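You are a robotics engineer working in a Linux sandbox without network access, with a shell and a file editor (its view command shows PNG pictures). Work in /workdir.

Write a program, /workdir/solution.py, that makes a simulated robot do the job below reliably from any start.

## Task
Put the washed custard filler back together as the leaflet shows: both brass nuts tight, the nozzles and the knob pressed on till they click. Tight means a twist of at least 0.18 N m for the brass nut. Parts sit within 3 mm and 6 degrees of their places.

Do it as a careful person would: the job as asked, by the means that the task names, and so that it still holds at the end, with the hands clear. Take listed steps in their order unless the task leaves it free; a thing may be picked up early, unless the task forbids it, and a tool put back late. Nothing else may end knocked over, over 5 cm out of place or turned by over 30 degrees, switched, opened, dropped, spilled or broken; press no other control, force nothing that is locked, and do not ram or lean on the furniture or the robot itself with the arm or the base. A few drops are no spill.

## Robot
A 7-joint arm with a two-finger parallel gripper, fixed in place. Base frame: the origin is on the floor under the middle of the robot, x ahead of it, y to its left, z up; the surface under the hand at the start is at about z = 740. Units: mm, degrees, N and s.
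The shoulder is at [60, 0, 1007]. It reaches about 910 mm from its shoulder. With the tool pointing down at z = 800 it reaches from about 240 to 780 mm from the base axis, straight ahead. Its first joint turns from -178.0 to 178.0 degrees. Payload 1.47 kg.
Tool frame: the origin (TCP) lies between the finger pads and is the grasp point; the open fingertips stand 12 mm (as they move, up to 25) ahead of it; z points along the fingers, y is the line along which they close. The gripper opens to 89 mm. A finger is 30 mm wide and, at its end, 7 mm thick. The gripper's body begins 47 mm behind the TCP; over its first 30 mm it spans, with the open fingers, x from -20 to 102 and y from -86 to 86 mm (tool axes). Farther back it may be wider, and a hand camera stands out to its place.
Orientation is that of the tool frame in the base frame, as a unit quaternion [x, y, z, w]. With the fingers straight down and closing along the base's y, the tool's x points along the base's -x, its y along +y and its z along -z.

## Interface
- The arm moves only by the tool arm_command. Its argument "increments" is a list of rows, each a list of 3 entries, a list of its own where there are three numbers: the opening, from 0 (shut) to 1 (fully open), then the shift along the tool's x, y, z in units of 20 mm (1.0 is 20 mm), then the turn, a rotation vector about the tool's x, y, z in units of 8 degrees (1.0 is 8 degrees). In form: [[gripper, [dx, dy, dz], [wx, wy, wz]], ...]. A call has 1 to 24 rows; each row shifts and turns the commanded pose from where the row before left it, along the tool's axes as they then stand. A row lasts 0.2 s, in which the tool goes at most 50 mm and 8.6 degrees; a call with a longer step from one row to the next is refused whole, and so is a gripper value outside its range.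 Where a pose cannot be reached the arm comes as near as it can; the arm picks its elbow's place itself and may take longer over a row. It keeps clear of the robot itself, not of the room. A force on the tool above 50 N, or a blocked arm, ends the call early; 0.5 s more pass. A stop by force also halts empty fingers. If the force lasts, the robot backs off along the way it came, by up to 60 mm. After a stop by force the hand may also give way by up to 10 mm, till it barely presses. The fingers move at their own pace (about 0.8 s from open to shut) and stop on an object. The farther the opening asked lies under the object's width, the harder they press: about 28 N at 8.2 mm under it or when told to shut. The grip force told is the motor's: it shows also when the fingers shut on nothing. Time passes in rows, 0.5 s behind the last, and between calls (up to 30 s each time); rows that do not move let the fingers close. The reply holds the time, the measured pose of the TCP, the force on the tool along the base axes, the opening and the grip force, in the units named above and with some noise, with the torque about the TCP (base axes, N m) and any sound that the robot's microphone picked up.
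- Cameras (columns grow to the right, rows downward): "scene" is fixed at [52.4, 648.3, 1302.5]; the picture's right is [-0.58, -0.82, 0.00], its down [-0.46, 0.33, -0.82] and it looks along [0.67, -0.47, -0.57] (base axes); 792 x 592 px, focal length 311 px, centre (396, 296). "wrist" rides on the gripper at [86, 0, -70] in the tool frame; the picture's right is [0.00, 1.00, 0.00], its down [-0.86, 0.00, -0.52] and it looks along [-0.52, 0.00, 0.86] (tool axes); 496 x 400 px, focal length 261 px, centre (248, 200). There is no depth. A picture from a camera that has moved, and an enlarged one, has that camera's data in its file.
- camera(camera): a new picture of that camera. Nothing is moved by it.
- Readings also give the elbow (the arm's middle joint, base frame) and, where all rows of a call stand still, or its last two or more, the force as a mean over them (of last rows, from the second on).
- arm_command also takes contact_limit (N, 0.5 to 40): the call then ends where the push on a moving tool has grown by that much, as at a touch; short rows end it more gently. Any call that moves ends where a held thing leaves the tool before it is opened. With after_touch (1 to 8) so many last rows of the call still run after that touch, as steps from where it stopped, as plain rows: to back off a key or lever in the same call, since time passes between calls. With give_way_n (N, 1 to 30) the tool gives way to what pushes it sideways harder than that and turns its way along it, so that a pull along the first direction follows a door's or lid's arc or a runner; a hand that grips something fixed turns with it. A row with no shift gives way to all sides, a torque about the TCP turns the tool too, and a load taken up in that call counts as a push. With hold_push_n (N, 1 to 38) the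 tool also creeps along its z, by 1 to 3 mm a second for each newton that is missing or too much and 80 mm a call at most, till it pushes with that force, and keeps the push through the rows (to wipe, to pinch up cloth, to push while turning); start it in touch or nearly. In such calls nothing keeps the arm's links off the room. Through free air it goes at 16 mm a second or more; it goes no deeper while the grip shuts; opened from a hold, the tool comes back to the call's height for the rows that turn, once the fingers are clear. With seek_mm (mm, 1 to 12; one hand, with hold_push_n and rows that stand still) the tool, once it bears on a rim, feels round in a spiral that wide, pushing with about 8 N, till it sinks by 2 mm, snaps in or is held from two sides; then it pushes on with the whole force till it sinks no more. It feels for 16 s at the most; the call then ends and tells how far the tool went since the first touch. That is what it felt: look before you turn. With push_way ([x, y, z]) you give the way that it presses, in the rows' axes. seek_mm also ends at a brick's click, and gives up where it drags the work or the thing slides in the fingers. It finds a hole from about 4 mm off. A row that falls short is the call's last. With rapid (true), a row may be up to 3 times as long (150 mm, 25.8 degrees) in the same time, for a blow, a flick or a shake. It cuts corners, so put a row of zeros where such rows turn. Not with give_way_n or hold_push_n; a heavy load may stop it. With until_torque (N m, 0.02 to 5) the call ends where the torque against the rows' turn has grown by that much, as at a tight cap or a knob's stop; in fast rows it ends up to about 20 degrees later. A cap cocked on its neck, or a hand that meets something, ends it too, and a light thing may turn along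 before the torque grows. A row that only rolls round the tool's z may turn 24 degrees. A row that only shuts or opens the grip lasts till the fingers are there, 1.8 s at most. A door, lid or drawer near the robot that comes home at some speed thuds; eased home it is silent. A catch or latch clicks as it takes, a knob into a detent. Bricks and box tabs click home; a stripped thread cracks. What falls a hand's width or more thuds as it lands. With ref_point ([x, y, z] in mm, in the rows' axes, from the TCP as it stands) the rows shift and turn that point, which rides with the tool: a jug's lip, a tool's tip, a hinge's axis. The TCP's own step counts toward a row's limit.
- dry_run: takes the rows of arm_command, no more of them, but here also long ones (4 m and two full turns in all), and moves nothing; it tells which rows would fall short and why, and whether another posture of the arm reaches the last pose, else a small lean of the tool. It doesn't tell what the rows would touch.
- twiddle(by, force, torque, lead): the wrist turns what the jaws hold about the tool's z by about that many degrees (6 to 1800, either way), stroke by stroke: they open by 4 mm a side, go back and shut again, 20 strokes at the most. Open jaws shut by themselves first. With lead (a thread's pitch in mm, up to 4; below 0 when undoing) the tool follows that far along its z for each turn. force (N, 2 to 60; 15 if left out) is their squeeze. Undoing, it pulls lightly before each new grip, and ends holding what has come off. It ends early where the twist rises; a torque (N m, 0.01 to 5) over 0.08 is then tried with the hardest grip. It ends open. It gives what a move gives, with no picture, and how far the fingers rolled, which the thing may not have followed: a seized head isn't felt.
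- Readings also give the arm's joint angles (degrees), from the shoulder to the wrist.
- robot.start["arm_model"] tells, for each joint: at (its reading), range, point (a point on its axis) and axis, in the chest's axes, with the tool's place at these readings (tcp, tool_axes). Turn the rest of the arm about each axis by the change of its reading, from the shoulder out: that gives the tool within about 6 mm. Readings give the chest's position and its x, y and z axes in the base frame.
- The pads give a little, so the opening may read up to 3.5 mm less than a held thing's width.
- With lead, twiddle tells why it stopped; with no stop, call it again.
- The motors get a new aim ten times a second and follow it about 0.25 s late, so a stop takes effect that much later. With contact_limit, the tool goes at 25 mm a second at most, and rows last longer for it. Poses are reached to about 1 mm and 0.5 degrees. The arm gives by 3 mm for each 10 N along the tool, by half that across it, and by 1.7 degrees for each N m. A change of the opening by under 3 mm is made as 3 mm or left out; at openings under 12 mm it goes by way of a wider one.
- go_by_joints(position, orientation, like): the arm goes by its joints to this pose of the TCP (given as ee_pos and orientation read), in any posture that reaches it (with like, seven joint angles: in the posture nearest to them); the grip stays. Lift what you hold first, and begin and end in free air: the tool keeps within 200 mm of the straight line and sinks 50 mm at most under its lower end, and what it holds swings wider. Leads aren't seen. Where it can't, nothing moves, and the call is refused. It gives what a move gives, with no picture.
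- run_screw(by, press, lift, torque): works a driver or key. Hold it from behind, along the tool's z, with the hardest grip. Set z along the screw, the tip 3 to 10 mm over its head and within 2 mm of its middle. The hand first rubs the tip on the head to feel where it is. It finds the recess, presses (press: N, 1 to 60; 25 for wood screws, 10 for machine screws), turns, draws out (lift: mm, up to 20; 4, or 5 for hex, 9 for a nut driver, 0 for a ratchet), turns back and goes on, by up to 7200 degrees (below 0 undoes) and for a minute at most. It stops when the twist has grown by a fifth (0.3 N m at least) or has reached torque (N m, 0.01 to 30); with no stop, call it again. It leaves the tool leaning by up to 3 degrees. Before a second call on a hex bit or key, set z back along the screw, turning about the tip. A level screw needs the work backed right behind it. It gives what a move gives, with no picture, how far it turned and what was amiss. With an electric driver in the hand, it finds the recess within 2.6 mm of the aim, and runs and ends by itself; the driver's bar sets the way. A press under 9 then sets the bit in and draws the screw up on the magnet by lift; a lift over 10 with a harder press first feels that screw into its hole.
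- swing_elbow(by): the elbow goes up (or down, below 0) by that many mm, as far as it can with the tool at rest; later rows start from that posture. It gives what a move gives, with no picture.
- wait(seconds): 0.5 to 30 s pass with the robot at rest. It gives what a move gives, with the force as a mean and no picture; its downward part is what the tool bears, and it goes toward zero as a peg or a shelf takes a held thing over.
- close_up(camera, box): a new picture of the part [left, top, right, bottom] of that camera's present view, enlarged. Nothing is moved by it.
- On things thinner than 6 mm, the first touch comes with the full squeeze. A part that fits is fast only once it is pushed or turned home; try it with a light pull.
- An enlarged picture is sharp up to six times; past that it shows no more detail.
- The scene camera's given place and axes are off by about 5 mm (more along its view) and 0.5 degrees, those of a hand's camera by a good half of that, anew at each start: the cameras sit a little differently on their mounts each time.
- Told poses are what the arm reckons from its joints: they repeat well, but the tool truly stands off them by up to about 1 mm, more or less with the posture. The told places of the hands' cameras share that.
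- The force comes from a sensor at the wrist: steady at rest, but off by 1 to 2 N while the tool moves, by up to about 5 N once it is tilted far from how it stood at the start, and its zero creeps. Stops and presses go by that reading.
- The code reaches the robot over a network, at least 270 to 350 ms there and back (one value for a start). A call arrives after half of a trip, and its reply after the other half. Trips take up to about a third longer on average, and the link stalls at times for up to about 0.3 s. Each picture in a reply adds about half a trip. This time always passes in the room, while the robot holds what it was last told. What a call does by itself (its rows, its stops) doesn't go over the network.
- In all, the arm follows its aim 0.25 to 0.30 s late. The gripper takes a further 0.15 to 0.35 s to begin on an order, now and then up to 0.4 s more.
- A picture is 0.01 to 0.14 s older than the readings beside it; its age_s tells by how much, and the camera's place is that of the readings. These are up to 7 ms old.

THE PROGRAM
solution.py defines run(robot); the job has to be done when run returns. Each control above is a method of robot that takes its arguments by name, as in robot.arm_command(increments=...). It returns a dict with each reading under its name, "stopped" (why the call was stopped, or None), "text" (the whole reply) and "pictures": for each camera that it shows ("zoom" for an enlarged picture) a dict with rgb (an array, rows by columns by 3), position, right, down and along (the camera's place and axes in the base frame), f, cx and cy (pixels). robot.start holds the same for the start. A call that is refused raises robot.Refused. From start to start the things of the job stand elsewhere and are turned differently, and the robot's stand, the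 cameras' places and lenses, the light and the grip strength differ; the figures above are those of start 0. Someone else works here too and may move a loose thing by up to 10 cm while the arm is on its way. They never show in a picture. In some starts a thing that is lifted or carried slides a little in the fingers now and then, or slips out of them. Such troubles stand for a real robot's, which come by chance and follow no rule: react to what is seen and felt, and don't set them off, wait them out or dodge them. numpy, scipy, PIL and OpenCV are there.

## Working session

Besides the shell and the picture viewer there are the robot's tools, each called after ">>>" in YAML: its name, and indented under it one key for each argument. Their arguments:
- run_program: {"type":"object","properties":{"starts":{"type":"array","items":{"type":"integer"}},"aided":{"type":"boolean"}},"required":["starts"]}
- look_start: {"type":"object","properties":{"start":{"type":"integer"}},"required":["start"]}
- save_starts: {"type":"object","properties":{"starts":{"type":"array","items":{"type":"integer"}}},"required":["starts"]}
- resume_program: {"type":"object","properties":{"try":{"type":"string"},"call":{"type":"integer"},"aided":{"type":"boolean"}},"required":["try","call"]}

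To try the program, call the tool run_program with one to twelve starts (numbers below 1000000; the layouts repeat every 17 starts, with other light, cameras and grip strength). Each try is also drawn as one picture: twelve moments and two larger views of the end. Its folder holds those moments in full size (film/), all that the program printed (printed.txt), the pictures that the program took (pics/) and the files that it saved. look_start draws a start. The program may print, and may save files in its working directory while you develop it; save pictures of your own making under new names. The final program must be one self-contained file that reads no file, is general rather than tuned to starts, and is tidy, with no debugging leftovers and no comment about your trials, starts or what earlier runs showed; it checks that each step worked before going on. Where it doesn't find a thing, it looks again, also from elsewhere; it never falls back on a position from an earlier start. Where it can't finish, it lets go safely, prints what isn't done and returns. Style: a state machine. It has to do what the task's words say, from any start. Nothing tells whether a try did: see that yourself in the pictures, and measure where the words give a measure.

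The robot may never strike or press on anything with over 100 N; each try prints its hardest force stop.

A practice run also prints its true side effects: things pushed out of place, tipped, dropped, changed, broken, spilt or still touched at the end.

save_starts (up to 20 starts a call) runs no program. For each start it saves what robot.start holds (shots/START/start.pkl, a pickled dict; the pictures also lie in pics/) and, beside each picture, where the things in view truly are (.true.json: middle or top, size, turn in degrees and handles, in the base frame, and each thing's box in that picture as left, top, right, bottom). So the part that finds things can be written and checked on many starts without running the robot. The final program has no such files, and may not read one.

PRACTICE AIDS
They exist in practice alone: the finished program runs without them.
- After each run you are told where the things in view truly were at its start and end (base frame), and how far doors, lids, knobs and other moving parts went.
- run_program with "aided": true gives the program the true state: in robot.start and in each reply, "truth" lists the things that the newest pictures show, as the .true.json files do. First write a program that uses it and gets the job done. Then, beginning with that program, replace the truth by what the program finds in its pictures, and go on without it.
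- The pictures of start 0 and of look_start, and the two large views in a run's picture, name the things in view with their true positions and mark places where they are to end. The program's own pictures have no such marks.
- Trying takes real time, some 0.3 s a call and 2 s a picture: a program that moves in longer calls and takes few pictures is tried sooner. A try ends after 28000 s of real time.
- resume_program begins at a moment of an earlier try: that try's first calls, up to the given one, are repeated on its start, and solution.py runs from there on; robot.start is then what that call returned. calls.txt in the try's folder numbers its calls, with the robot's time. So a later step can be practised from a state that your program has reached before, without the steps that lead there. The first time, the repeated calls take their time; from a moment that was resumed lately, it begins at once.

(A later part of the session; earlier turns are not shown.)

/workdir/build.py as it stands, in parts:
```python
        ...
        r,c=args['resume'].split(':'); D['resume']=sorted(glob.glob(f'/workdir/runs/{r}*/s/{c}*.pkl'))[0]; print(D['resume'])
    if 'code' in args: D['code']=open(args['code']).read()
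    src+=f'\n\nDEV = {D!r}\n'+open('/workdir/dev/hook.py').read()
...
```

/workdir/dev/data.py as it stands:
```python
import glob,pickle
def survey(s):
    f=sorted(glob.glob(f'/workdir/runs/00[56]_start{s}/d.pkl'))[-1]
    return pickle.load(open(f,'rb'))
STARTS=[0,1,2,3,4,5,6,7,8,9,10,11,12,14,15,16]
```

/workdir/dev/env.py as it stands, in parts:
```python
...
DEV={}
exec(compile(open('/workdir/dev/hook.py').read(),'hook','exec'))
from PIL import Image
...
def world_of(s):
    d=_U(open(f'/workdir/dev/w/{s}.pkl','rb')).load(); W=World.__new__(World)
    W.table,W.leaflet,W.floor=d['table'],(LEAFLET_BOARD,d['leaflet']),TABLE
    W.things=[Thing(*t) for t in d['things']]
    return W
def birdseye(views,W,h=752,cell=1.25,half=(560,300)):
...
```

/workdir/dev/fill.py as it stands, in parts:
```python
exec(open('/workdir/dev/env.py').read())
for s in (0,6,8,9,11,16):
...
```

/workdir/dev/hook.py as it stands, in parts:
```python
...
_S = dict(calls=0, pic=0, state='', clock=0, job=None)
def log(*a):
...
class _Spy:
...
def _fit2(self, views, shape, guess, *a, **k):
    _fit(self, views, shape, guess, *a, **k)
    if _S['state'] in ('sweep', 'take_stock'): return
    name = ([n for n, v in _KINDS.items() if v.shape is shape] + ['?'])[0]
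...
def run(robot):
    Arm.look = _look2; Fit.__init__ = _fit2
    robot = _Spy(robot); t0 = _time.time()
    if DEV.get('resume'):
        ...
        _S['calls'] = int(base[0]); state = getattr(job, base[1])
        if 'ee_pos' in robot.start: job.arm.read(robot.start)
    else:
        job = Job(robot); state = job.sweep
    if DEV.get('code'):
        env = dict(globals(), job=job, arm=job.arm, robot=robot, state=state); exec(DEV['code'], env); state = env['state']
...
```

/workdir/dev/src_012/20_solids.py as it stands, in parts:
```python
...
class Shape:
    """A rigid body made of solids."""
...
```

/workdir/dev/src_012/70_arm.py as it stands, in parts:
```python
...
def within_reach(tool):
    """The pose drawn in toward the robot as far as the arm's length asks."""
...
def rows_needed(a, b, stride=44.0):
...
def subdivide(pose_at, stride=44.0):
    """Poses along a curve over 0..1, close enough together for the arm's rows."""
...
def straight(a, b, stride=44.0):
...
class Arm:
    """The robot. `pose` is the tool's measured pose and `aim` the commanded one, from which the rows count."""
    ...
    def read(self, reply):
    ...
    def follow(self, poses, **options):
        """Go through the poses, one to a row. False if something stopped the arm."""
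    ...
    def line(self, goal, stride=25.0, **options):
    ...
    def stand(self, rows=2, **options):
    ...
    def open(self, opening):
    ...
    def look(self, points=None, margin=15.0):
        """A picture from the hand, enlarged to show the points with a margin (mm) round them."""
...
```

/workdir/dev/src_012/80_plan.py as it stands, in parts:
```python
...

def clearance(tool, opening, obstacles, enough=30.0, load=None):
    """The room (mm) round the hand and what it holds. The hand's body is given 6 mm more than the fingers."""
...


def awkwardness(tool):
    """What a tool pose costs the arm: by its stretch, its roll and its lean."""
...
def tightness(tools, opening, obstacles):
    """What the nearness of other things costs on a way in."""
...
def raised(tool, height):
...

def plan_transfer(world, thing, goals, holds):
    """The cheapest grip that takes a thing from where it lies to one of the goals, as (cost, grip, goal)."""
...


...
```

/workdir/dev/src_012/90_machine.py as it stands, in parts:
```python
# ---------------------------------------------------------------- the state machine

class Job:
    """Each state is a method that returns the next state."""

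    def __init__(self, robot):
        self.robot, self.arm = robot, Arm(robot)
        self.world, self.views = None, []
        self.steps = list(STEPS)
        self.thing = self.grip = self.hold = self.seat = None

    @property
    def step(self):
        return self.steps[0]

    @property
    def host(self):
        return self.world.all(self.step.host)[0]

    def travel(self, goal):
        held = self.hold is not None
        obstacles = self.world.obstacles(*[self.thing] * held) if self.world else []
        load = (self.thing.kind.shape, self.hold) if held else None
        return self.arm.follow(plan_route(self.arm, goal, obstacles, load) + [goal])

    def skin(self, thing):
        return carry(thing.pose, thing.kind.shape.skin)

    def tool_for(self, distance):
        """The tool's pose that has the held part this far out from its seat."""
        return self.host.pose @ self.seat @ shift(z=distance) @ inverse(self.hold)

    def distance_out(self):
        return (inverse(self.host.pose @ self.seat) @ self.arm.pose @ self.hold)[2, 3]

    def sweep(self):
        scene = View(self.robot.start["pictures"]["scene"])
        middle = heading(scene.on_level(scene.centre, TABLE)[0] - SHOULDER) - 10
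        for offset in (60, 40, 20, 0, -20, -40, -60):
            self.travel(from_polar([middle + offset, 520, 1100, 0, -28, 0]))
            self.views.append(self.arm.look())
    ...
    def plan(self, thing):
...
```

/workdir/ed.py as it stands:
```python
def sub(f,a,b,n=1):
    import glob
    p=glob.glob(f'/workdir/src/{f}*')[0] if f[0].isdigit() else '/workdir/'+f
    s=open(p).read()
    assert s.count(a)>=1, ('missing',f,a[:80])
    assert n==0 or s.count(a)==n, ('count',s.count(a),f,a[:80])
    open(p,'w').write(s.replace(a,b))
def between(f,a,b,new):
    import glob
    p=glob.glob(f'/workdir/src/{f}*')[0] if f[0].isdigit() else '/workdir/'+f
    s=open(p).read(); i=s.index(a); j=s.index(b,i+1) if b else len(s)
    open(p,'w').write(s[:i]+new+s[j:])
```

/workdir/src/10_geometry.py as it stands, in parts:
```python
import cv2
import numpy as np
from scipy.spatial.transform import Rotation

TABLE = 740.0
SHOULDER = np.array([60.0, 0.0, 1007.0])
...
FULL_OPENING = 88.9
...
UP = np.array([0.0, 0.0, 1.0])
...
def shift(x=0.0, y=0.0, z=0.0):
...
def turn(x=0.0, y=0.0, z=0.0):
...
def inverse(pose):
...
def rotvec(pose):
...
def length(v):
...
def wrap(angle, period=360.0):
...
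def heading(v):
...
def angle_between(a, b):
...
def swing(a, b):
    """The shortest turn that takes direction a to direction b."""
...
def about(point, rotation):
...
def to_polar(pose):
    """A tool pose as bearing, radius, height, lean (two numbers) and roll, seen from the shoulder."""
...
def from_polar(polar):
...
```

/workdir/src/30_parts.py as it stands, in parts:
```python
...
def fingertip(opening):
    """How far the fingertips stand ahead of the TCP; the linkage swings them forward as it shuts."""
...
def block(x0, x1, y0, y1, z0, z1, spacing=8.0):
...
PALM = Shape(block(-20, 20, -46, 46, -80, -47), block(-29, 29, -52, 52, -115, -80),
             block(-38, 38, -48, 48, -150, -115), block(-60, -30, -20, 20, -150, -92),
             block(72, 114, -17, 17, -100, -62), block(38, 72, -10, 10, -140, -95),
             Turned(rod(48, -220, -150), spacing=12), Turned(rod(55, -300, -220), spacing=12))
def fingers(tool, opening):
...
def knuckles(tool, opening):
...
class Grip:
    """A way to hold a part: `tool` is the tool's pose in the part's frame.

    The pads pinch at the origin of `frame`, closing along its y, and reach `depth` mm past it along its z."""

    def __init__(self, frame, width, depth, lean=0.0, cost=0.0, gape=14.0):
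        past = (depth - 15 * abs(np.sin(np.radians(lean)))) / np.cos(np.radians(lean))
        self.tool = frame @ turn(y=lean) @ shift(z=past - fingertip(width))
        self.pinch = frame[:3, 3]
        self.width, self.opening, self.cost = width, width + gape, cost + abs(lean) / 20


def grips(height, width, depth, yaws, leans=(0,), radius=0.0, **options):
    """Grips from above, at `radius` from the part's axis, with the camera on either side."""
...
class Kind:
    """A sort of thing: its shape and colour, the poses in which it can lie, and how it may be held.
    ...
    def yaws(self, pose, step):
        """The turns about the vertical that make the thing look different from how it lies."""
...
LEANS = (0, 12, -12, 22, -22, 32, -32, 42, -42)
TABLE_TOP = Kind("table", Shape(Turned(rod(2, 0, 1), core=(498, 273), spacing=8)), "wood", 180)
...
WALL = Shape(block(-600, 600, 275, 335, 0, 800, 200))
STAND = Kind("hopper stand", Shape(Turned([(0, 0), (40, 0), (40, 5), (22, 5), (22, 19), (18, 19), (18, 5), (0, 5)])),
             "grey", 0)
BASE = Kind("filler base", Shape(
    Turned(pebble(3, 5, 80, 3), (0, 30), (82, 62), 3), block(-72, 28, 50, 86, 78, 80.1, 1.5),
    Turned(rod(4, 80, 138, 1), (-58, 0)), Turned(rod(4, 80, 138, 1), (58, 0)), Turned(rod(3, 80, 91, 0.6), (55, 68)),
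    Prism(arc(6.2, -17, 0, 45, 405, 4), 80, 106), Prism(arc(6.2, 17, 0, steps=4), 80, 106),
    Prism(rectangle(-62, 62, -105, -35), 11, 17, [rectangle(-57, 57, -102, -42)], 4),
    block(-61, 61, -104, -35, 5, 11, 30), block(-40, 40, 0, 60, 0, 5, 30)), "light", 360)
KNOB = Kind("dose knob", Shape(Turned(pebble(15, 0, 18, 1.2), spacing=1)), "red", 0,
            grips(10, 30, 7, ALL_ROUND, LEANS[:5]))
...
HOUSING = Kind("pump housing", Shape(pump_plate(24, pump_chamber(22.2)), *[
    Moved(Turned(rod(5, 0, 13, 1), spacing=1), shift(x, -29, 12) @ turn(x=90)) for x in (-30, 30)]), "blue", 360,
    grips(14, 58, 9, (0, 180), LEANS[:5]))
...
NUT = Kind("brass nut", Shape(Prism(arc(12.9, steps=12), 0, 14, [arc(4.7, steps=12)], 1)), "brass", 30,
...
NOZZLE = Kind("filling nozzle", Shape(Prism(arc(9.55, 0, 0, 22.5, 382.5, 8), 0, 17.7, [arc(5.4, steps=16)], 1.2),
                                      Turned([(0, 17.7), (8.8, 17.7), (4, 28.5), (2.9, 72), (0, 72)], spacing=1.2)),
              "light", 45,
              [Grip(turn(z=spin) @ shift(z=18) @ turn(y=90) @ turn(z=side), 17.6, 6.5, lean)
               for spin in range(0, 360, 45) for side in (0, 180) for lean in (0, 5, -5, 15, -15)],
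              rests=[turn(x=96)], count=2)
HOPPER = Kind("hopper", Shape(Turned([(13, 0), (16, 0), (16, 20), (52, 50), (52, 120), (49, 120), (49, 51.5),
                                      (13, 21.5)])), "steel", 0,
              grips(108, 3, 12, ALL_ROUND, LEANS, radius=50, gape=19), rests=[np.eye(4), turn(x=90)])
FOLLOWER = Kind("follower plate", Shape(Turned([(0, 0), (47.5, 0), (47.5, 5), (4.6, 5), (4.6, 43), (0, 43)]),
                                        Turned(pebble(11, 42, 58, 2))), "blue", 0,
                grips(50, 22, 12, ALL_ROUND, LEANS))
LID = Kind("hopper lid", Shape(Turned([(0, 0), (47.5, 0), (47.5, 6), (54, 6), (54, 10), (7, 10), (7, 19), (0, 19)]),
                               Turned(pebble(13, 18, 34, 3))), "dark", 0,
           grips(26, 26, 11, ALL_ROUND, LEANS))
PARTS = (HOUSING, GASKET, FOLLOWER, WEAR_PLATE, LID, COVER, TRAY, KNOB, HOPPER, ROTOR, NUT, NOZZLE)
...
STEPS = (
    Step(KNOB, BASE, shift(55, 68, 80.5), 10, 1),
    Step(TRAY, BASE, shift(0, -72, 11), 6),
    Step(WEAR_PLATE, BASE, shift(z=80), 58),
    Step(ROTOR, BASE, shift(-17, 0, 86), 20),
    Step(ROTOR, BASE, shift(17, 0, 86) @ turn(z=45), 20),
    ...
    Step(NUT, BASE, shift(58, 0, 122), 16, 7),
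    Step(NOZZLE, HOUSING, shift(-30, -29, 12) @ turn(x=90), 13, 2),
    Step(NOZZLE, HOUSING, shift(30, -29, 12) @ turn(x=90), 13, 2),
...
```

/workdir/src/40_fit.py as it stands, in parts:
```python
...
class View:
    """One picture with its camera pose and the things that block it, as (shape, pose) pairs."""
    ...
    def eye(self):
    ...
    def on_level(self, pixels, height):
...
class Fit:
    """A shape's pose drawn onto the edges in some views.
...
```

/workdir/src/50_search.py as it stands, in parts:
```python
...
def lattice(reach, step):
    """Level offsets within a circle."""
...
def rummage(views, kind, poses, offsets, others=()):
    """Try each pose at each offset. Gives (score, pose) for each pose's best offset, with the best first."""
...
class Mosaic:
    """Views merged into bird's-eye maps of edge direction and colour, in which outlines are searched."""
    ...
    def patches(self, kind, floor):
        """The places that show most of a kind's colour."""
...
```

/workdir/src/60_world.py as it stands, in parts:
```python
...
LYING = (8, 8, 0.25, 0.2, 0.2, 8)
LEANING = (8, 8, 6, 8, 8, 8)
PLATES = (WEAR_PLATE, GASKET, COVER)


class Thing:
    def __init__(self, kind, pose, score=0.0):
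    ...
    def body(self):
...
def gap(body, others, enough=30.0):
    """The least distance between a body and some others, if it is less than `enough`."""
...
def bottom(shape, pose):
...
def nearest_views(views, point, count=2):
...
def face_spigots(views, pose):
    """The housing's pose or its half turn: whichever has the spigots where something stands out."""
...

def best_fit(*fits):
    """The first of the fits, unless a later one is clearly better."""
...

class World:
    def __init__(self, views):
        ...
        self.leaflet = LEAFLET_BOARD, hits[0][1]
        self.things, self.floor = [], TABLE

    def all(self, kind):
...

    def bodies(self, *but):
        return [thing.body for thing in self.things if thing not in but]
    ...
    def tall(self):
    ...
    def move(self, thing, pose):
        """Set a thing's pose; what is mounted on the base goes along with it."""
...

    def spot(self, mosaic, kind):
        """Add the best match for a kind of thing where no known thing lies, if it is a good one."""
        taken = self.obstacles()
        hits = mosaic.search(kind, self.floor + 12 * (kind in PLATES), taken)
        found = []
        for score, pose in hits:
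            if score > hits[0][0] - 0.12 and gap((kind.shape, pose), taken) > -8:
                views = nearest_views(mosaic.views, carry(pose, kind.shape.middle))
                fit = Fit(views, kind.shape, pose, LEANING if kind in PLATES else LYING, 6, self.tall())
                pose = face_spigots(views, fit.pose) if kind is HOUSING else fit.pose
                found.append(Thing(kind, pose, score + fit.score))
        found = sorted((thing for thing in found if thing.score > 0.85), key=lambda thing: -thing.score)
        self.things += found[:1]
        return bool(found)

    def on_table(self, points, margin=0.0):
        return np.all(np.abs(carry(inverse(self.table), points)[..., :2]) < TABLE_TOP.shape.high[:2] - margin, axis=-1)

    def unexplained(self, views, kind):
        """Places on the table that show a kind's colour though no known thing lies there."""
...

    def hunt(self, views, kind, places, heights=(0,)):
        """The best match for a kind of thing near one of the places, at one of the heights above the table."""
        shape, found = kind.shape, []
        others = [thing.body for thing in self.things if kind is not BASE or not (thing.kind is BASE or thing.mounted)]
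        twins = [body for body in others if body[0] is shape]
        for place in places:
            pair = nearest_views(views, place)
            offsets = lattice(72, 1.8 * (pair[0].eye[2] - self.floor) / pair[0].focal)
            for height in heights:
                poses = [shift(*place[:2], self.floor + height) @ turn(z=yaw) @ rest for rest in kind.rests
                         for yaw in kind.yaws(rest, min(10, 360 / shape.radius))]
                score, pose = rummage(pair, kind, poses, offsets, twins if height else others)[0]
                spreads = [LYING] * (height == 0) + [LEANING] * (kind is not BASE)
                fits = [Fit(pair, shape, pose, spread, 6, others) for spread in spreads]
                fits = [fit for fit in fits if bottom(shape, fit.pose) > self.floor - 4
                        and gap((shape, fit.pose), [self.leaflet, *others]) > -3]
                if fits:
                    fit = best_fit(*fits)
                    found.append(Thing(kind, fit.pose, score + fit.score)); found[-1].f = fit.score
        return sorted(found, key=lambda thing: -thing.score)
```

```bash
cd /workdir && cat > /tmp/e.py <<'E'
from ed import *
sub('30','''    The pads pinch at the origin of `frame`, closing along its y, and reach `depth` mm past it along its z."""

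    def __init__(self, frame, width, depth, lean=0.0, cost=0.0, gape=14.0):''','''    The pads pinch at the origin of `frame`, closing along its y, and reach `depth` mm past it along its z.
    A grip that only serves to shift a part on the table has a small `lift`."""

    def __init__(self, frame, width, depth, lean=0.0, cost=0.0, gape=14.0, lift=40.0):''')
sub('30','''        self.pinch = frame[:3, 3]
        self.width, self.opening, self.cost = width, width + gape, cost + abs(lean) / 20
''','''        self.pinch, self.lift = frame[:3, 3], lift
        self.width, self.opening, self.cost = width, width + gape, cost + abs(lean) / 20
''')
sub('30',"grips(8, 25, 5.5, range(15, 360, 30)), count=2)","grips(8, 25, 5.5, range(15, 360, 30), LEANS[:5]), count=2)")
sub('30','''for lean in (0, 5, -5, 15, -15)],
''','''for lean in (0, 5, -5, 15, -15)]
              + [Grip(turn(z=spin) @ shift(z=36) @ turn(x=90) @ turn(z=side), 72, 1.2, cost=6, gape=10, lift=6)
                 for spin in range(0, 360, 45) for side in (0, 180)],
''')
sub('30','''grips(108, 3, 12, ALL_ROUND, LEANS, radius=50, gape=19), rests=[np.eye(4), turn(x=90)])''',
'''grips(108, 3, 12, ALL_ROUND, LEANS, radius=50, gape=19)
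              + [Grip(turn(z=spin) @ shift(z=2) @ turn(y=90) @ turn(z=side), 32, 9, cost=6, lift=6)
                 for spin in ALL_ROUND for side in (0, 180)],
              rests=[np.eye(4), turn(x=90)])''')
sub('30',"turn(x=90), 13, 2)","turn(x=90), 13, 5)",2)
between('60',"    def on_table(",None,'''    def unexplained(self, views, kind):
        """Places on the table that show a kind's colour though no known thing lies there."""
        return Mosaic(views, self.table, (488, 264), 4, [self.leaflet, *self.bodies()]).patches(kind, self.floor)

    def hunt(self, views, kind, places, heights=(0,)):
        """The best match for a kind of thing near one of the places, at one of the heights above the table."""
        shape, found = kind.shape, []
        others = [thing.body for thing in self.things if kind is not BASE or not (thing.kind is BASE or thing.mounted)]
        twins = [body for body in others if body[0] is shape]
        for place in places:
            pair = nearest_views(views, place)
            offsets = lattice(72, 1.8 * (pair[0].eye[2] - self.floor) / pair[0].focal)
            for height in heights:
                poses = [shift(*place[:2], self.floor + height) @ turn(z=yaw) @ rest for rest in kind.rests
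                         for yaw in kind.yaws(rest, min(10, 360 / shape.radius))]
                score, pose = rummage(pair, kind, poses, offsets, twins if height else others)[0]
                spreads = [LYING] * (height == 0) + [LEANING] * (kind is not BASE)
                fits = [Fit(pair, shape, pose, spread, 6, others) for spread in spreads]
                fits = [fit for fit in fits if fit.score > 0.38 and bottom(shape, fit.pose) > self.floor - 4
                        and gap((shape, fit.pose), [self.leaflet, *others]) > -3]
                if fits:
                    found.append(sighting(pair, kind, best_fit(*fits), score))
        return max(found, key=lambda thing: thing.score, default=None)

    def vacancies(self, thing):
        """Places on the table where a thing might be set down: where it is, and the roomiest ones near by."""
        places = carry(self.table, lattice(500, 30))
        places = places[(np.abs(carry(inverse(self.table), places)[:, :2]) < (430, 200)).all(axis=1)]
        places = places[np.abs(length((places - SHOULDER)[:, :2]) - 500) < 170]
        clutter = np.vstack([carry(pose, shape.skin) for shape, pose in self.obstacles(thing) + self.supports])
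        room = cKDTree(clutter[:, :2]).query(places[:, :2])[0]
        merit = np.minimum(room - thing.kind.shape.radius, 40) - 0.05 * length(places - thing.middle)
        return [np.append(place[:2], self.floor) for place in (thing.middle, *places[np.argsort(-merit)[:12:5]])]


''')
between('60',"    def spot(","    def unexplained(",'''    def spot(self, mosaic, kind):
        """The best match for a kind of thing where no known thing lies, if it is a good one."""
        taken = self.obstacles()
        hits = mosaic.search(kind, self.floor + 12 * (kind in PLATES), taken)
        found = []
        for score, pose in hits:
            if score > hits[0][0] - 0.12 and gap((kind.shape, pose), taken) > -8:
                views = nearest_views(mosaic.views, carry(pose, kind.shape.middle))
                fit = Fit(views, kind.shape, pose, LEANING if kind in PLATES else LYING, 6, self.tall())
                found.append(sighting(views, kind, fit, score))
        return max((thing for thing in found if thing.score > 0.87), key=lambda thing: thing.score, default=None)

''')
sub('60',"def best_fit(",'''def sighting(views, kind, fit, score):
    return Thing(kind, face_spigots(views, fit.pose) if kind is HOUSING else fit.pose, score + fit.score)


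def best_fit(''')
sub('60',"        self.things, self.floor = [], TABLE\n","        self.things, self.supports, self.floor = [], [], TABLE\n")
sub('10',"from scipy.spatial.transform","from scipy.spatial import cKDTree\nfrom scipy.spatial.transform")
sub('10',"import cv2\n","import copy\n\nimport cv2\n")
between('80',"def plan_transfer(",None,'''def way_in(tool):
    """The poses by which the hand comes to a grip: over it, just before it, and at it."""
    before = tool @ shift(z=-25)
    return [raised(before, 55), before, tool]


def cheapest(plans):
    return min(plans, key=lambda plan: plan[0], default=NO_PLAN)


def plan_put(world, thing, grip, goals, limit=np.inf):
    """The cheapest of the goals at which a thing in this grip can be let go, as (cost, grip, goal)."""
    for cost, goal in sorted(((awkwardness(goal @ grip.tool), goal) for goal in goals), key=lambda put: put[0]):
        if cost >= limit:
            break
        tools = [raised(goal @ grip.tool, 2), goal @ shift(z=30) @ grip.tool, *way_in(goal @ grip.tool)[:2]]
        if tightness(tools, grip.opening, world.obstacles(thing)) < np.inf:
            return cost, grip, goal
    return NO_PLAN


def usable_grips(world, thing, holds):
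    """The grips by which a thing can be taken from where it lies, as (cost, grip) with the cheapest first."""
    picks = [(grip.cost + awkwardness(thing.pose @ grip.tool), grip) for grip in holds]
    picks = [(cost + tightness(way_in(thing.pose @ grip.tool)[::-1], grip.opening, world.obstacles(thing)), grip)
             for cost, grip in picks if cost < np.inf]
    return sorted((pick for pick in picks if pick[0] < np.inf), key=lambda pick: pick[0])


def plan_transfer(world, thing, picks, goals):
    """The cheapest of the picks that serves to bring a thing to one of the goals, as (cost, grip, goal)."""
    best = NO_PLAN
    for cost, grip in picks:
        if cost < best[0]:
            more, _, goal = plan_put(world, thing, grip, goals, best[0] - cost)
            best = cheapest([best, (cost + more, grip, goal)])
    return best


def plan_detour(world, thing, picks, goals):
    """A transfer to a place on the table from which the thing can go on to one of the goals, if any are given."""
    kind, lying, plans = thing.kind, thing.pose, []
    level = min((rest @ spin for rest in kind.rests for spin in kind.spins), key=lambda r: -r[2, :3] @ lying[2, :3])
    for place in world.vacancies(thing):
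        for yaw in range(0, 360, 30):
            thing.pose = shift(*place) @ turn(z=yaw) @ level
            if gap(thing.body, world.obstacles(thing) + world.supports) > 12:
                cost, grip, rest = plan_transfer(world, thing, picks, [thing.pose])
                if goals and cost < cheapest(plans)[0]:
                    cost += plan_transfer(world, thing, usable_grips(world, thing, kind.grips), goals)[0]
                plans.append((cost + length(rotvec(thing.pose @ inverse(lying))) / 300, grip, rest))
        thing.pose = lying
        if cheapest(plans)[0] < np.inf:
            return cheapest(plans)
    return NO_PLAN


def plan_route(arm, goal, obstacles, load=None):
    """Poses that take the hand round the robot's axis to a goal, as low as leaves room."""
    start, end = to_polar(arm.aim), to_polar(goal)
    start[5] = arm.roll + wrap(start[5] - arm.roll)
    opening = max(arm.width, arm.opening)
    ends = [(tool, clearance(tool, opening, obstacles, 28, load)) for tool in (arm.pose, goal)]
    routes = []
    for rise, radius in ((0, 900), (25, 900), (50, 900), (90, 900), (40, 480), (140, 900), (130, 480), (200, 450), (280, 400)):
        vias = [np.array([p[0], min(p[1], radius), max(start[2], end[2]) + rise, *p[3:]]) for p in (start, end)]
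        poses, lack = [], 0.0
        for a, b in zip([start, *vias], [*vias, end]):
            if np.abs(a - b).max() > 0.1:
                poses += subdivide(lambda f: within_reach(from_polar(a + f * (b - a))))
        for tool in poses:
            wanted = min(28, *[room + 0.25 * length((tool - at)[:3, 3]) for at, room in ends]) - 3
            lack = max(lack, wanted - clearance(tool, opening, obstacles, wanted, load))
        routes.append((lack, poses))
        if lack < 0.01:
            break
    return cheapest(routes)[1]


''')
sub('80',"def clearance(","NO_PLAN = np.inf, None, None\n\n\ndef clearance(")
open('src/90_machine.py','w').write('''# ---------------------------------------------------------------- the state machine

MOST_SETBACKS = 10
HOME = 2.8
TIGHT = 0.3


class Setback(Exception):
    """Something did not go as it should."""


def require(condition, trouble):
    if not condition:
        raise Setback(trouble)


class Job:
    """Each state is a method that returns the next state. A failed check leads to `recover`.

    `thing` is the part at hand, `hold` its pose in the tool's frame while it is held, `seat` its goal in the host's."""

    def __init__(self, robot):
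        self.robot, self.arm = robot, Arm(robot)
        self.world, self.views = None, []
        self.steps = list(STEPS)
        self.begin_step()

    def begin_step(self):
        self.thing = self.grip = self.hold = self.seat = None
        self.setbacks, self.failed_grips, self.felt_home, self.arm.clicks = 0, [], False, 0

    def advance(self, state):
        try:
            return state()
        except (Setback, self.robot.Refused) as trouble:
            print(f"{self.step.kind.name}, {state.__name__}: {trouble}")
            self.setbacks += 1
            if self.setbacks > MOST_SETBACKS:
                return self.give_up if self.setbacks < MOST_SETBACKS + 4 else None
            return self.recover

    # ------------------------------------------------------------ what the states share

    @property
    def step(self):
        return self.steps[0] if self.steps else STEPS[-1]

    @property
    def host(self):
        return self.world.all(self.step.host)[0]

    @property
    def seen(self):
        """The score from which a fit counts; a part that has had to be looked for may show less well."""
        return max(0.32, 0.5 - 0.06 * self.setbacks)

    def off_seat(self, pose):
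        """How far a pose is out along the seat's axis, how far beside it, and by how many degrees it is turned."""
        relative, period = inverse(self.host.pose @ self.step.seat) @ pose, self.step.kind.period
        yaw = abs(wrap(heading(relative[:3, 0]), period)) if period >= 90 else 0.0
        return relative[2, 3], length(relative[:2, 3]), max(yaw, angle_between(relative[:3, 2], UP))

    def engaged(self, pose):
        out, beside, turned = self.off_seat(pose)
        return -6 < out < self.step.lead_in + 1.5 and beside < 6 and turned < 15

    def seated(self, pose):
        out, beside, turned = self.off_seat(pose)
        return abs(out) < 3.5 and beside < 3.5 and turned < 6

    def distance_out(self):
        return self.off_seat(self.arm.pose @ self.hold)[0]

    def tool_for(self, distance):
        """The tool's pose that has the held part this far out from its seat."""
        return self.host.pose @ self.seat @ shift(z=distance) @ inverse(self.hold)

    def goals(self, thing):
        goals = [self.host.pose @ self.step.seat @ spin for spin in thing.kind.spins]
        if self.engaged(thing.pose):
            return [min(goals, key=lambda goal: length(rotvec(inverse(goal) @ thing.pose)))]
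        return goals

    def holding(self):
        return self.hold is not None and self.arm.width > 0.45 * self.grip.width

    def travel(self, goal):
        held = self.hold is not None
        obstacles = self.world.obstacles(*[self.thing] * held) if self.world else []
        load = (self.thing.kind.shape, self.hold) if held else None
        free = self.arm.follow(plan_route(self.arm, goal, obstacles, load) + [goal])
        require(free and rows_needed(self.arm.pose, goal, 10) < 0.6, self.arm.stopped or "the arm fell short")

    def slide_to(self, distance, limit):
        """Move the held part along the seat's axis, unless the force on it grows by the limit."""
        axis = (self.host.pose @ self.seat)[:3, 2]
        self.arm.line(shift(*axis * (distance - self.distance_out())) @ self.arm.aim, 4, contact_limit=limit)
        require(self.holding(), "it slipped out of the fingers")

    def push(self, force, rows=10, **options):
        self.arm.stand(rows, hold_push_n=force, push_way=(-self.hold[:3, 2]).tolist(), **options)
        require(self.holding(), "it slipped out of the fingers")

    def let_go(self):
        if self.hold is not None:
            self.thing.pose, self.hold = self.arm.pose @ self.hold, None
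        self.arm.open(self.grip.opening)

    def withdraw(self):
        over, before, _ = way_in(self.arm.aim)
        self.arm.follow(straight(self.arm.aim, before, 13) + straight(before, over))

    def over_seat(self, height, opening):
        """An upright pose of the tool with its fingertips this high over the seat."""
        tool = swing(self.arm.aim[:3, 2], -UP) @ self.arm.aim
        tool[:3, 3] = carry(self.host.pose @ self.seat, UP * (height + fingertip(opening)))
        return tool

    def overlook(self, place):
        """Two views from above of the surroundings of a place."""
        bearing, radius = heading(place - SHOULDER), np.clip(length((place - SHOULDER)[:2]) - 35, 280, 690)
        views = []
        for side in (-1, 1):
            aside = side * np.degrees((45 + 8 * self.setbacks) / radius)
            tool = within_reach(from_polar([bearing + aside, radius, max(TABLE + 220, place[2] + 110), 0, -26, 0]))
            while tool[2, 3] < TABLE + 400 and clearance(tool, FULL_OPENING, self.world.obstacles(), 50) < 50:
                tool = raised(tool, 20)
            self.travel(tool)
            views.append(self.arm.look())
        return views

    def see_thing(self):
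        """Measure where the part lies. Tells how far (mm) it is from where it was thought to be."""
        thing, shape, others = self.thing, self.thing.kind.shape, self.world.bodies(self.thing)
        before = thing.skin
        view = self.arm.look(before)
        fit = best_fit(Fit([view], shape, thing.pose, LEANING if thing.kind in PLATES else LYING, 5, others),
                       Fit([view], shape, thing.pose, LEANING, 9, others))
        require(fit.score > self.seen, "it is not where it was")
        thing.pose = fit.pose
        return length(thing.skin - before).max()

    def see_hold(self):
        """Measure how the part sits in the fingers, between which it may have slid or swung."""
        thing, arm = self.thing, self.arm
        guess, shape, others = arm.pose @ self.hold, thing.kind.shape, self.world.bodies(thing)
        view = arm.look(carry(guess, shape.skin), 12)
        guess = arm.pose @ self.hold
        fit = best_fit(Fit([view], shape, guess, FIRM_HOLD, 2.5, others, arm.pose),
                       Fit([view], shape, guess, LOOSE_HOLD, 6, others, arm.pose))
        if fit.score < 0.55:
            whole = arm.look()
            swings = [about(carry(guess, self.grip.pinch), turn(*angle * arm.pose[:3, 1])) @ guess
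                      for angle in np.arange(-60, 60, 200 / shape.radius)]
            hits = rummage([whole], thing.kind, swings, lattice(16, 1) @ (arm.pose @ turn(x=90))[:3, :3].T)
            fit = best_fit(fit, *[Fit([view, whole], shape, pose, LOOSE_HOLD, 4, others, arm.pose) for _, pose in hits[:3]])
        require(fit.score > self.seen, "it does not sit in the fingers as it should")
        thing.pose, self.hold = fit.pose, inverse(arm.pose) @ fit.pose

    def see_host(self):
        """Measure the base and the part's host from where the hand is. False if the base is not where it was."""
        for host in dict.fromkeys((self.world.all(BASE)[0], self.host)):
            view = self.arm.look(host.skin, 8)
            fit = best_fit(*[Fit([view], host.kind.shape, host.pose, spread, reach, self.world.bodies(host))
                             for spread, reach in ((SETTLED, 3), (LYING, 9))])
            if fit.score > 0.35:
                self.world.move(host, fit.pose)
            elif fit.traces and host.kind is BASE:
                return False
        return True

    def held_grip(self):
        grip = copy.copy(self.grip)
        grip.tool = inverse(self.hold)
        return grip

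    def put_down(self, goals):
        """Set the held part down on the table, so that it can be taken from there to one of the goals."""
        _, grip, rest = plan_detour(self.world, self.thing, [(0, self.held_grip())], goals)
        require(grip, "there is no place to set it down")
        self.travel(raised(rest @ grip.tool, grip.lift))
        self.arm.line(raised(rest @ grip.tool, -1), 4, contact_limit=6)
        self.let_go()
        self.thing.pose = rest
        self.withdraw()

    # ------------------------------------------------------------ states: getting to know the table

    def sweep(self):
        scene = View(self.robot.start["pictures"]["scene"])
        middle = heading(scene.on_level(scene.centre, TABLE)[0] - SHOULDER) - 10 + wrap(9 * self.setbacks, 40)
        self.views, self.arm.opening = [], FULL_OPENING
        for radius, height, lean, offsets in ((530, 1100, -34, range(60, -61, -20)), (370, 1070, -24, range(-45, 56, 25))):
            for offset in offsets:
                self.travel(from_polar([middle + offset, radius, height, 0, lean, 0]))
                self.views.append(self.arm.look())
        return self.take_stock if self.world else self.calibrate

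    def calibrate(self):
        rough = World(self.views)
        base = rough.spot(rough.mosaic(self.views), BASE) or rough.hunt(self.views, BASE, rough.unexplained(self.views, BASE))
        require(base, "the filler's base is not to be seen")
        bearing, radius = to_polar(shift(*base.middle) @ turn(x=180))[:2]
        views = []
        for roll in (135, 45, -45, -135):
            self.travel(from_polar([bearing, radius, TABLE + 200, 0, 0, roll]))
            views.append(self.arm.look(base.skin))
        correction, base.pose = calibrate(views, BASE.shape, base.pose)
        require(all(Fit([view], BASE.shape, base.pose, SETTLED, 1.5).score > 0.35 for view in views), "the base has moved")
        self.arm.correction = correction
        for view in self.views:
            view.pose = view.told @ correction
        self.world = World(self.views)
        self.world.things, self.world.floor = [base], base.pose[2, 3]
        return self.take_stock

    def take_stock(self):
        world = self.world
        for kinds in (PARTS[:9], (STAND, *PARTS[9:])):
            mosaic = world.mosaic(self.views)
            for kind in world.missing(kinds):
                world.add(world.spot(mosaic, kind))
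        for kind in world.missing(PARTS):
            world.add(world.hunt(self.views, kind, world.unexplained(self.views, kind)))
        world.supports = world.supports or [(SUPPORT, t.pose) for t in world.things if t.kind in PLATES]
        require(self.setbacks or not world.missing(PARTS), "not all parts are to be seen")
        return self.choose

    # ------------------------------------------------------------ states: one step of the leaflet

    def choose(self):
        world = self.world
        loose = [thing for thing in world.all(self.step.kind) if not thing.mounted]
        require(loose, "it is not to be seen")
        loose = [thing for thing in loose if self.engaged(thing.pose)] or loose
        holds = [grip for grip in self.step.kind.grips if grip not in self.failed_grips]
        picks = {thing: usable_grips(world, thing, holds) for thing in loose}
        for planner in (plan_transfer, plan_detour):
            _, grip, goal, self.thing = cheapest((*planner(world, t, picks[t], self.goals(t)), t) for t in loose)
            if grip:
                self.grip, self.seat = grip, inverse(self.host.pose) @ goal
                return self.approach
        self.failed_grips = []
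        raise Setback("there is no way to grip it")

    def approach(self):
        self.arm.opening = self.grip.opening
        self.travel(way_in(self.thing.pose @ self.grip.tool)[0])
        require(self.see_thing() < 25, "it is not where it was")
        over, before, tool = way_in(self.thing.pose @ self.grip.tool)
        require(clearance(tool, self.grip.opening, self.world.obstacles(self.thing)) > -1, "another thing is in the way")
        require(self.arm.follow(straight(self.arm.aim, before, 20)), "the arm was stopped")
        return self.pick

    def pick(self):
        thing, arm, grip = self.thing, self.arm, self.grip
        self.see_thing()
        _, before, tool = way_in(thing.pose @ grip.tool)
        arm.follow([before] + straight(before, tool, 5), contact_limit=5)
        require(length((arm.pose - tool)[:3, 3]) < 4, "the fingers met something")
        arm.open(0)
        require(abs(arm.width - grip.width) < 5 and arm.width > 1.4, "the fingers missed it")
        self.hold, self.felt_home = inverse(grip.tool), False
        self.hold[[0, 2], 3] -= (inverse(tool) @ arm.pose)[[0, 2], 3]
        return self.align if self.engaged(thing.pose) else self.lift

    def lift(self):
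        require(self.arm.line(raised(self.arm.aim, self.grip.lift), 12) and self.holding(), "it slipped out of the fingers")
        self.see_hold()
        return self.carry

    def carry(self):
        _, grip, goal = plan_put(self.world, self.thing, self.held_grip(), self.goals(self.thing))
        if not grip:
            return self.set_down
        self.seat = inverse(self.host.pose) @ goal
        self.travel(self.tool_for(self.step.lead_in + 18))
        require(self.holding(), "it slipped out of the fingers")
        return self.align

    def set_down(self):
        self.put_down(self.goals(self.thing) if self.setbacks < 5 else [])
        return self.choose

    def align(self):
        self.see_hold()
        if not self.see_host():
            return self.find_base
        distance = self.distance_out()
        if distance > self.step.lead_in + 2:
            require(rows_needed(self.arm.pose, self.tool_for(distance), 10) < 0.6, "it has shifted")
        self.arm.line(self.tool_for(np.clip(distance, 0.5, self.step.lead_in + 4)), 5, contact_limit=12)
        return self.insert

    def insert(self):
        stalls = 0
        while self.distance_out() > self.step.firm + HOME:
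            before = self.distance_out()
            self.slide_to(-1.5, 6)
            if self.distance_out() > max(before - 1, self.step.firm + HOME):
                require(stalls < 2, "it does not go onto its seat")
                stalls += 1
                self.push(9, 6, seek_mm=2 + min(self.setbacks, 3))
                require(self.distance_out() < before - 1.5, "it does not go onto its seat")
        return {KNOB: self.press_down, NOZZLE: self.press_on, NUT: self.screw}.get(self.step.kind, self.release)

    def press_down(self):
        """The knob takes more force than the grip passes on, so the shut fingertips press it."""
        arm = self.arm
        self.let_go()
        top = self.over_seat(KNOB.shape.high[2], 0)
        arm.follow(straight(arm.aim, raised(arm.aim, 25), 13) + straight(raised(arm.aim, 25), raised(top, 10)))
        arm.open(0)
        arm.line(raised(top, -3), 2.5, contact_limit=4)
        for force in (34, 38):
            if not arm.clicks:
                arm.stand(12, hold_push_n=force)
        arm.stand(6, hold_push_n=1)
        arm.line(raised(top, 10))
        require(arm.clicks, "it did not click")
        return self.release

    def press_on(self):
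        for force in (12, 16, 22):
            if not self.arm.clicks:
                self.push(force)
        self.push(1, 6)
        require(self.arm.clicks, "it did not click")
        return self.release

    def screw(self):
        arm = self.arm
        height = np.clip(self.distance_out(), 0, self.step.firm) + 3
        self.let_go()
        arm.line(self.over_seat(height, self.grip.width), 4, contact_limit=8)
        for _ in range(5):
            if not arm.read(self.robot.twiddle(by=1800, force=20, torque=TIGHT, lead=1.25)):
                break
        require("torque asked" in (arm.stopped or ""), "it did not come tight")
        return self.release

    def release(self):
        self.let_go()
        self.thing.pose, self.felt_home = self.host.pose @ self.seat, True
        self.withdraw()
        return self.verify

    def verify(self):
        thing = self.thing
        view = self.arm.look(thing.skin)
        fits = [Fit([view], thing.kind.shape, thing.pose, spread, 4, self.world.bodies(thing)) for spread in (LYING, LEANING)]
        fit = fits[fits[1].score > fits[0].score + 0.2]
        require(fit.score > 0.3 and self.seated(fit.pose), "it is not on its seat")
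        return self.next_step

    def next_step(self):
        self.thing.pose, self.thing.mounted = self.host.pose @ self.seat, True
        self.steps.pop(0)
        self.begin_step()
        return self.choose if self.steps else self.finish

    def finish(self):
        self.arm.line(raised(self.arm.aim, 40))
        print("The custard filler is assembled.")

    # ------------------------------------------------------------ states: when something went wrong

    def recover(self):
        arm = self.arm
        arm.stand(1)
        if not self.thing:
            return self.sweep
        if not self.holding():
            if self.grip:
                self.let_go()
            self.withdraw()
            self.failed_grips += [self.grip] * (self.setbacks > 1)
            return self.search
        afresh = self.setbacks % 4 == 0
        if self.engaged(arm.pose @ self.hold):
            self.slide_to(self.step.lead_in + 15 if afresh else self.distance_out() + 5, 14)
            if self.engaged(arm.pose @ self.hold) or not afresh:
                return self.align
        arm.line(raised(arm.aim, 20))
        if afresh:
            return self.set_down
        self.see_hold()
        return self.carry

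    def search(self):
        """Look for the part round the place where it was last: on the table, then on top of other things."""
        world, lost, kind = self.world, self.thing, self.step.kind
        self.arm.opening = FULL_OPENING
        views = self.overlook(lost.middle)
        world.things.remove(lost)
        heights = np.arange(0, max(bottom(*lost.body) - world.floor, 12) + 8, 12)
        self.thing = (world.spot(world.mosaic(views), kind) or world.hunt(views, kind, [lost.middle], heights)
                      or world.hunt(views, kind, world.unexplained(views, kind)))
        if self.felt_home and (not self.thing or self.seated(self.thing.pose)):
            self.thing = lost
        world.add(self.thing)
        require(self.thing, "it is not to be seen")
        return self.next_step if self.thing is lost else self.choose

    def find_base(self):
        base = self.world.all(BASE)[0]
        self.arm.line(raised(self.arm.aim, 70))
        views = self.overlook(base.middle + 130 * UP)
        found = self.world.hunt(views, BASE, base.middle + lattice(100, 70))
        if found:
            self.world.move(base, found.pose)
        raise Setback("the base has moved" if found else "the base is not to be seen")

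    def give_up(self):
        if self.setbacks == MOST_SETBACKS + 1:
            print("Not done:", ", ".join(step.kind.name for step in self.steps))
        if self.holding() and not self.engaged(self.arm.pose @ self.hold):
            self.put_down([])
        elif self.grip:
            self.let_go()
            self.withdraw()


def run(robot):
    job = Job(robot)
    state = job.sweep
    while state:
        state = job.advance(state)
''')
sub('60',"LEANING = (8, 8, 6, 8, 8, 8)\n","LEANING = (8, 8, 6, 8, 8, 8)\nSETTLED = (0.7, 0.7, 0.3, 0.1, 0.1, 0.3)\nFIRM_HOLD = (1, 0.5, 0.3, 0.5, 0.7, 1)\nLOOSE_HOLD = (3, 0.7, 3, 1, 5, 3)\n")
sub('60','''    @property
    def middle(self):''','''    @property
    def skin(self):
        return carry(self.pose, self.kind.shape.skin)

    @property
    def middle(self):''')
sub('60',"    def bodies(",'''    def add(self, thing):
        self.things += [thing] if thing else []

    def missing(self, kinds):
        return [kind for kind in kinds for _ in range(kind.count - len(self.all(kind)))]

    def bodies(''')
sub('30',"STAND = Kind(","SUPPORT = Shape(block(-90, 90, -55, 55, -15, 5))\nSTAND = Kind(")
sub('dev/hook.py',"    robot = _Spy(robot); t0","    global print\n    _print = print\n    def print(*a): _print(*a); log('!!', *a)\n    robot = _Spy(robot); t0")
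sub('dev/hook.py',"if _S['state'] in ('sweep', 'take_stock'): return","if _S['state'] in ('sweep', 'take_stock') or shape is TABLE_TOP.shape: return")
sub('dev/hook.py',"        if 'ee_pos' in robot.start: job.arm.read(robot.start)\n    else:","        if 'ee_pos' in robot.start: job.arm.read(robot.start)\n    else:")
sub('dev/hook.py',"    if DEV.get('code'):","    if DEV.get('noscrew'):\n        def screw(self):\n            self.let_go(); self.withdraw(); return self.next_step\n        Job.screw = screw\n    if DEV.get('code'):")
sub('build.py',"    if 'code' in args","    if 'noscrew' in sys.argv: D['noscrew']=True\n    if 'code' in args")
sub('dev/env.py',"    W.things=[Thing(*t) for t in d['things']]\n","    W.things=[Thing(*t) for t in d['things']]; W.supports=[(SUPPORT,t.pose) for t in W.things if t.kind in PLATES]\n")
E
PYTHONPATH=. python3 /tmp/e.py && python3 build.py noscrew && cat > dev/t_plan.py <<'E'
exec(open('/workdir/dev/env.py').read())
for s in map(int,sys.argv[1:]):
    W=world_of(s); out=[]; t0=time.time(); notes=[]
    for i,st in enumerate(STEPS):
        host=W.all(st.host)[0]
        loose=[t for t in W.all(st.kind) if not t.mounted]
        goals=[host.pose@st.seat@sp for sp in st.kind.spins]
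        picks={t:usable_grips(W,t,st.kind.grips) for t in loose}
        c,g,goal,t=cheapest((*plan_transfer(W,t,picks[t],goals),t) for t in loose); mark=' '
        if not g:
            c,g,goal,t=cheapest((*plan_detour(W,t,picks[t],goals),t) for t in loose); mark='*'
            if g: notes.append((carry(goal,t.kind.shape.middle)-t.middle,rotvec(goal@inverse(t.pose)),to_polar(t.pose@g.tool),to_polar(goal@g.tool)))
            goal=None
        out.append(f'{c:4.1f}{mark}')
        t.pose,t.mounted=goal if goal is not None else goals[0],True
    print(f'{s:2d}',*out,round(time.time()-t0),flush=True)
    for n in notes: print('      ',*[np.round(x) for x in n])
E
(python3 dev/t_plan.py 0 1 2 3 4 5 6 7 > /tmp/s1.txt 2>&1 &) ; python3 dev/t_plan.py 8 9 10 11 12 14 15 16 > /tmp/s2.txt 2>&1; sleep 5; echo "   knob  tray  wear rotor rotor hous. gask. cover   nut   nut  nozz  nozz  hopp  foll   lid"; cat /tmp/s1.txt /tmp/s2.txt
```

```text
   knob  tray  wear rotor rotor hous. gask. cover   nut   nut  nozz  nozz  hopp  foll   lid
 0  0.8   0.5   0.6   0.1   0.5   0.8   0.6   0.1   0.0   0.1   0.1   0.1   0.0   0.0   0.0  7
 1  0.1   0.6   0.7   0.1   0.7   1.3   0.6   0.1   0.0   0.0   0.8   4.5   0.0   0.0   0.0  8
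 2  0.2   0.6   0.6   0.4   0.4   1.1   0.6   0.0   0.0   0.8   0.1   0.2   0.7   0.6   0.0  8
 3  0.0   0.5   0.7   0.1   0.4   0.9   0.6   0.1   0.0   0.4   0.1   0.1   1.7   1.7   0.0  6
 4  0.0   0.5   0.6   0.1   0.5   0.8   0.6   1.3   0.0   0.0   0.2   0.4   0.0   0.0   0.0  7
 5  1.0   0.4   0.6   0.1   0.5   0.7   0.9   0.7   0.0   0.0   0.0   0.1   0.0   1.1   0.0  6
 6  0.6   0.4   0.7   0.1   0.7   0.6   0.6   0.1   0.0   0.9   1.4   inf*  1.2   0.7   0.0  5
 7  0.6   0.5   0.7   0.1   1.4   1.1   0.7   0.1   0.0   0.8   0.0   0.1   1.2   2.3   0.0  5
 8  0.0   0.5   0.6   0.2   0.9   0.6   0.6   0.1   0.3   0.7   1.9   2.1  12.7*  0.6   0.0  10
       [-243. -175.   -0.] [ -0.   0. -54.] [ 26. 708. 808.   0.  -0.  -3.] [ 26. 438. 808.  -0.   0. -56.]
 9  0.0   0.7   0.7   0.3   2.2   0.9   0.7   0.0   0.0   0.1   0.1   0.1   2.9   0.6   0.0  5
10  0.0   1.4   0.4   0.1   0.5   0.7   0.5   1.4   0.0   0.0   0.0   4.0   0.0   0.0   0.0  7
11  0.0   0.5   0.7   0.1   0.5   3.9   1.1   0.8   0.0   1.4   0.1   0.1   0.0   0.0   0.0  6
12  0.1   0.5   0.6   0.1   0.5   0.8   0.5   1.4   0.0   0.0   0.1   0.0   0.0   0.0   0.0  8
14  0.4   0.4   0.5   0.1   0.5   0.6   0.5   0.7   0.0   1.1   0.0   0.1   0.0   0.0   0.0  9
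15  0.0   0.5   0.6   0.2   0.6   0.8   0.6   0.1   0.0   0.0   0.1   0.1   0.1   0.6   0.0  7
16  0.0   0.5   0.5   0.1   0.5   0.7   0.5   0.0   0.0   0.0   0.0   0.0  10.1*  0.0   0.0  10
       [0. 0. 0.] [   0.   -0. -127.] [ 37. 591. 807.  -0.   0.  30.] [  45.  654.  808.   -0.    0. -105.]
```

```bash
cd /workdir && cat > /tmp/t.py <<'E'
exec(open('/workdir/dev/env.py').read())
for s in (6,1,10):
  W=world_of(s); b=W.all(BASE)[0]
  W.things=[t for t in W.things if t.kind in (BASE,NOZZLE,HOPPER,FOLLOWER,LID,STAND)]
  for t in W.all(NOZZLE):
    print(s,'in base',carry(inverse(b.pose)@t.pose,[(0,0,0),(0,0,72)]).round().tolist())
    for g in NOZZLE.grips:
        tool=t.pose@g.tool
        if angle_between(tool[:3,2],-UP)<10 and g.cost in (0,6):
            o=W.obstacles(t)
            print('   w',g.width,'awk %.1f'%awkwardness(tool),'palm %.0f'%gap((PALM,tool),o),'fing',[round(gap(f,o)) for f in fingers(tool,g.opening)],'kn',[round(gap(f,o)) for f in knuckles(tool,g.opening)],'clear %.1f'%clearance(tool,g.opening,o))
E
python3 /tmp/t.py; python3 - <<'E'
exec(open('/workdir/dev/env.py').read())
T,D=survey(6)
for t in T:
    if 'nozzle' in t['name'] or 'base' in t['name']: print(t['centre'],t['yaw'])
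E
```

```text
6 in base [[-110.0, 44.0, 10.0], [-133.0, 112.0, 2.0]]
   w 17.6 awk 0.2 palm -7 fing [30, -3] kn [30, -9] clear -12.8
   w 17.6 awk 1.1 palm -7 fing [-3, 30] kn [-9, 30] clear -12.8
   w 72 awk 0.2 palm 5 fing [30, 0] kn [30, 5] clear -1.0
   w 72 awk 1.2 palm 5 fing [0, 30] kn [5, 30] clear -0.8
6 in base [[-191.0, 1.0, 10.0], [-188.0, 73.0, 2.0]]
   w 17.6 awk 0.1 palm 30 fing [30, 30] kn [30, 30] clear 30.0
   w 17.6 awk 1.4 palm 30 fing [30, 30] kn [30, 30] clear 30.0
   w 72 awk 0.3 palm 30 fing [30, 30] kn [30, 30] clear 30.0
   w 72 awk 0.9 palm 3 fing [30, 30] kn [30, 30] clear -3.3
1 in base [[247.0, 51.0, 11.0], [258.0, -20.0, 4.0]]
   w 17.6 awk 0.1 palm -17 fing [30, 10] kn [30, 30] clear -22.8
   w 17.6 awk 1.3 palm 19 fing [10, 30] kn [30, 30] clear 9.7
   w 72 awk 0.2 palm 30 fing [30, 14] kn [30, 13] clear 13.5
   w 72 awk 1.1 palm 30 fing [14, 30] kn [13, 30] clear 13.5
1 in base [[138.0, -44.0, 11.0], [117.0, -112.0, 3.0]]
   w 17.6 awk 0.0 palm 8 fing [30, 5] kn [30, 3] clear 1.8
   w 17.6 awk 3.2 palm 8 fing [5, 30] kn [3, 30] clear 1.8
   w 72 awk 0.5 palm 29 fing [30, 30] kn [30, 30] clear 23.4
   w 72 awk 0.5 palm 7 fing [30, 30] kn [30, 30] clear 1.4
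10 in base [[224.0, -7.0, 11.0], [212.0, -77.0, 3.0]]
   w 17.6 awk 0.0 palm -8 fing [30, 15] kn [30, 30] clear -14.0
   w 17.6 awk 3.0 palm 18 fing [15, 30] kn [30, 30] clear 12.1
   w 72 awk 0.4 palm 30 fing [28, 15] kn [30, 15] clear 15.4
   w 72 awk 0.6 palm 19 fing [15, 28] kn [15, 30] clear 13.0
10 in base [[166.0, -33.0, 11.0], [157.0, -104.0, 3.0]]
   w 17.6 awk 0.0 palm 30 fing [21, 30] kn [30, 11] clear 10.7
   w 17.6 awk 3.3 palm 30 fing [30, 21] kn [11, 30] clear 10.7
   w 72 awk 0.5 palm 30 fing [30, 29] kn [30, 30] clear 28.6
   w 72 awk 0.5 palm 11 fing [29, 30] kn [30, 30] clear 4.6
[473.0, 276.0, 809.0] 134.0
[502.0, 132.0, 747.0] -26.0
[576.0, 112.0, 747.0] -49.0
```

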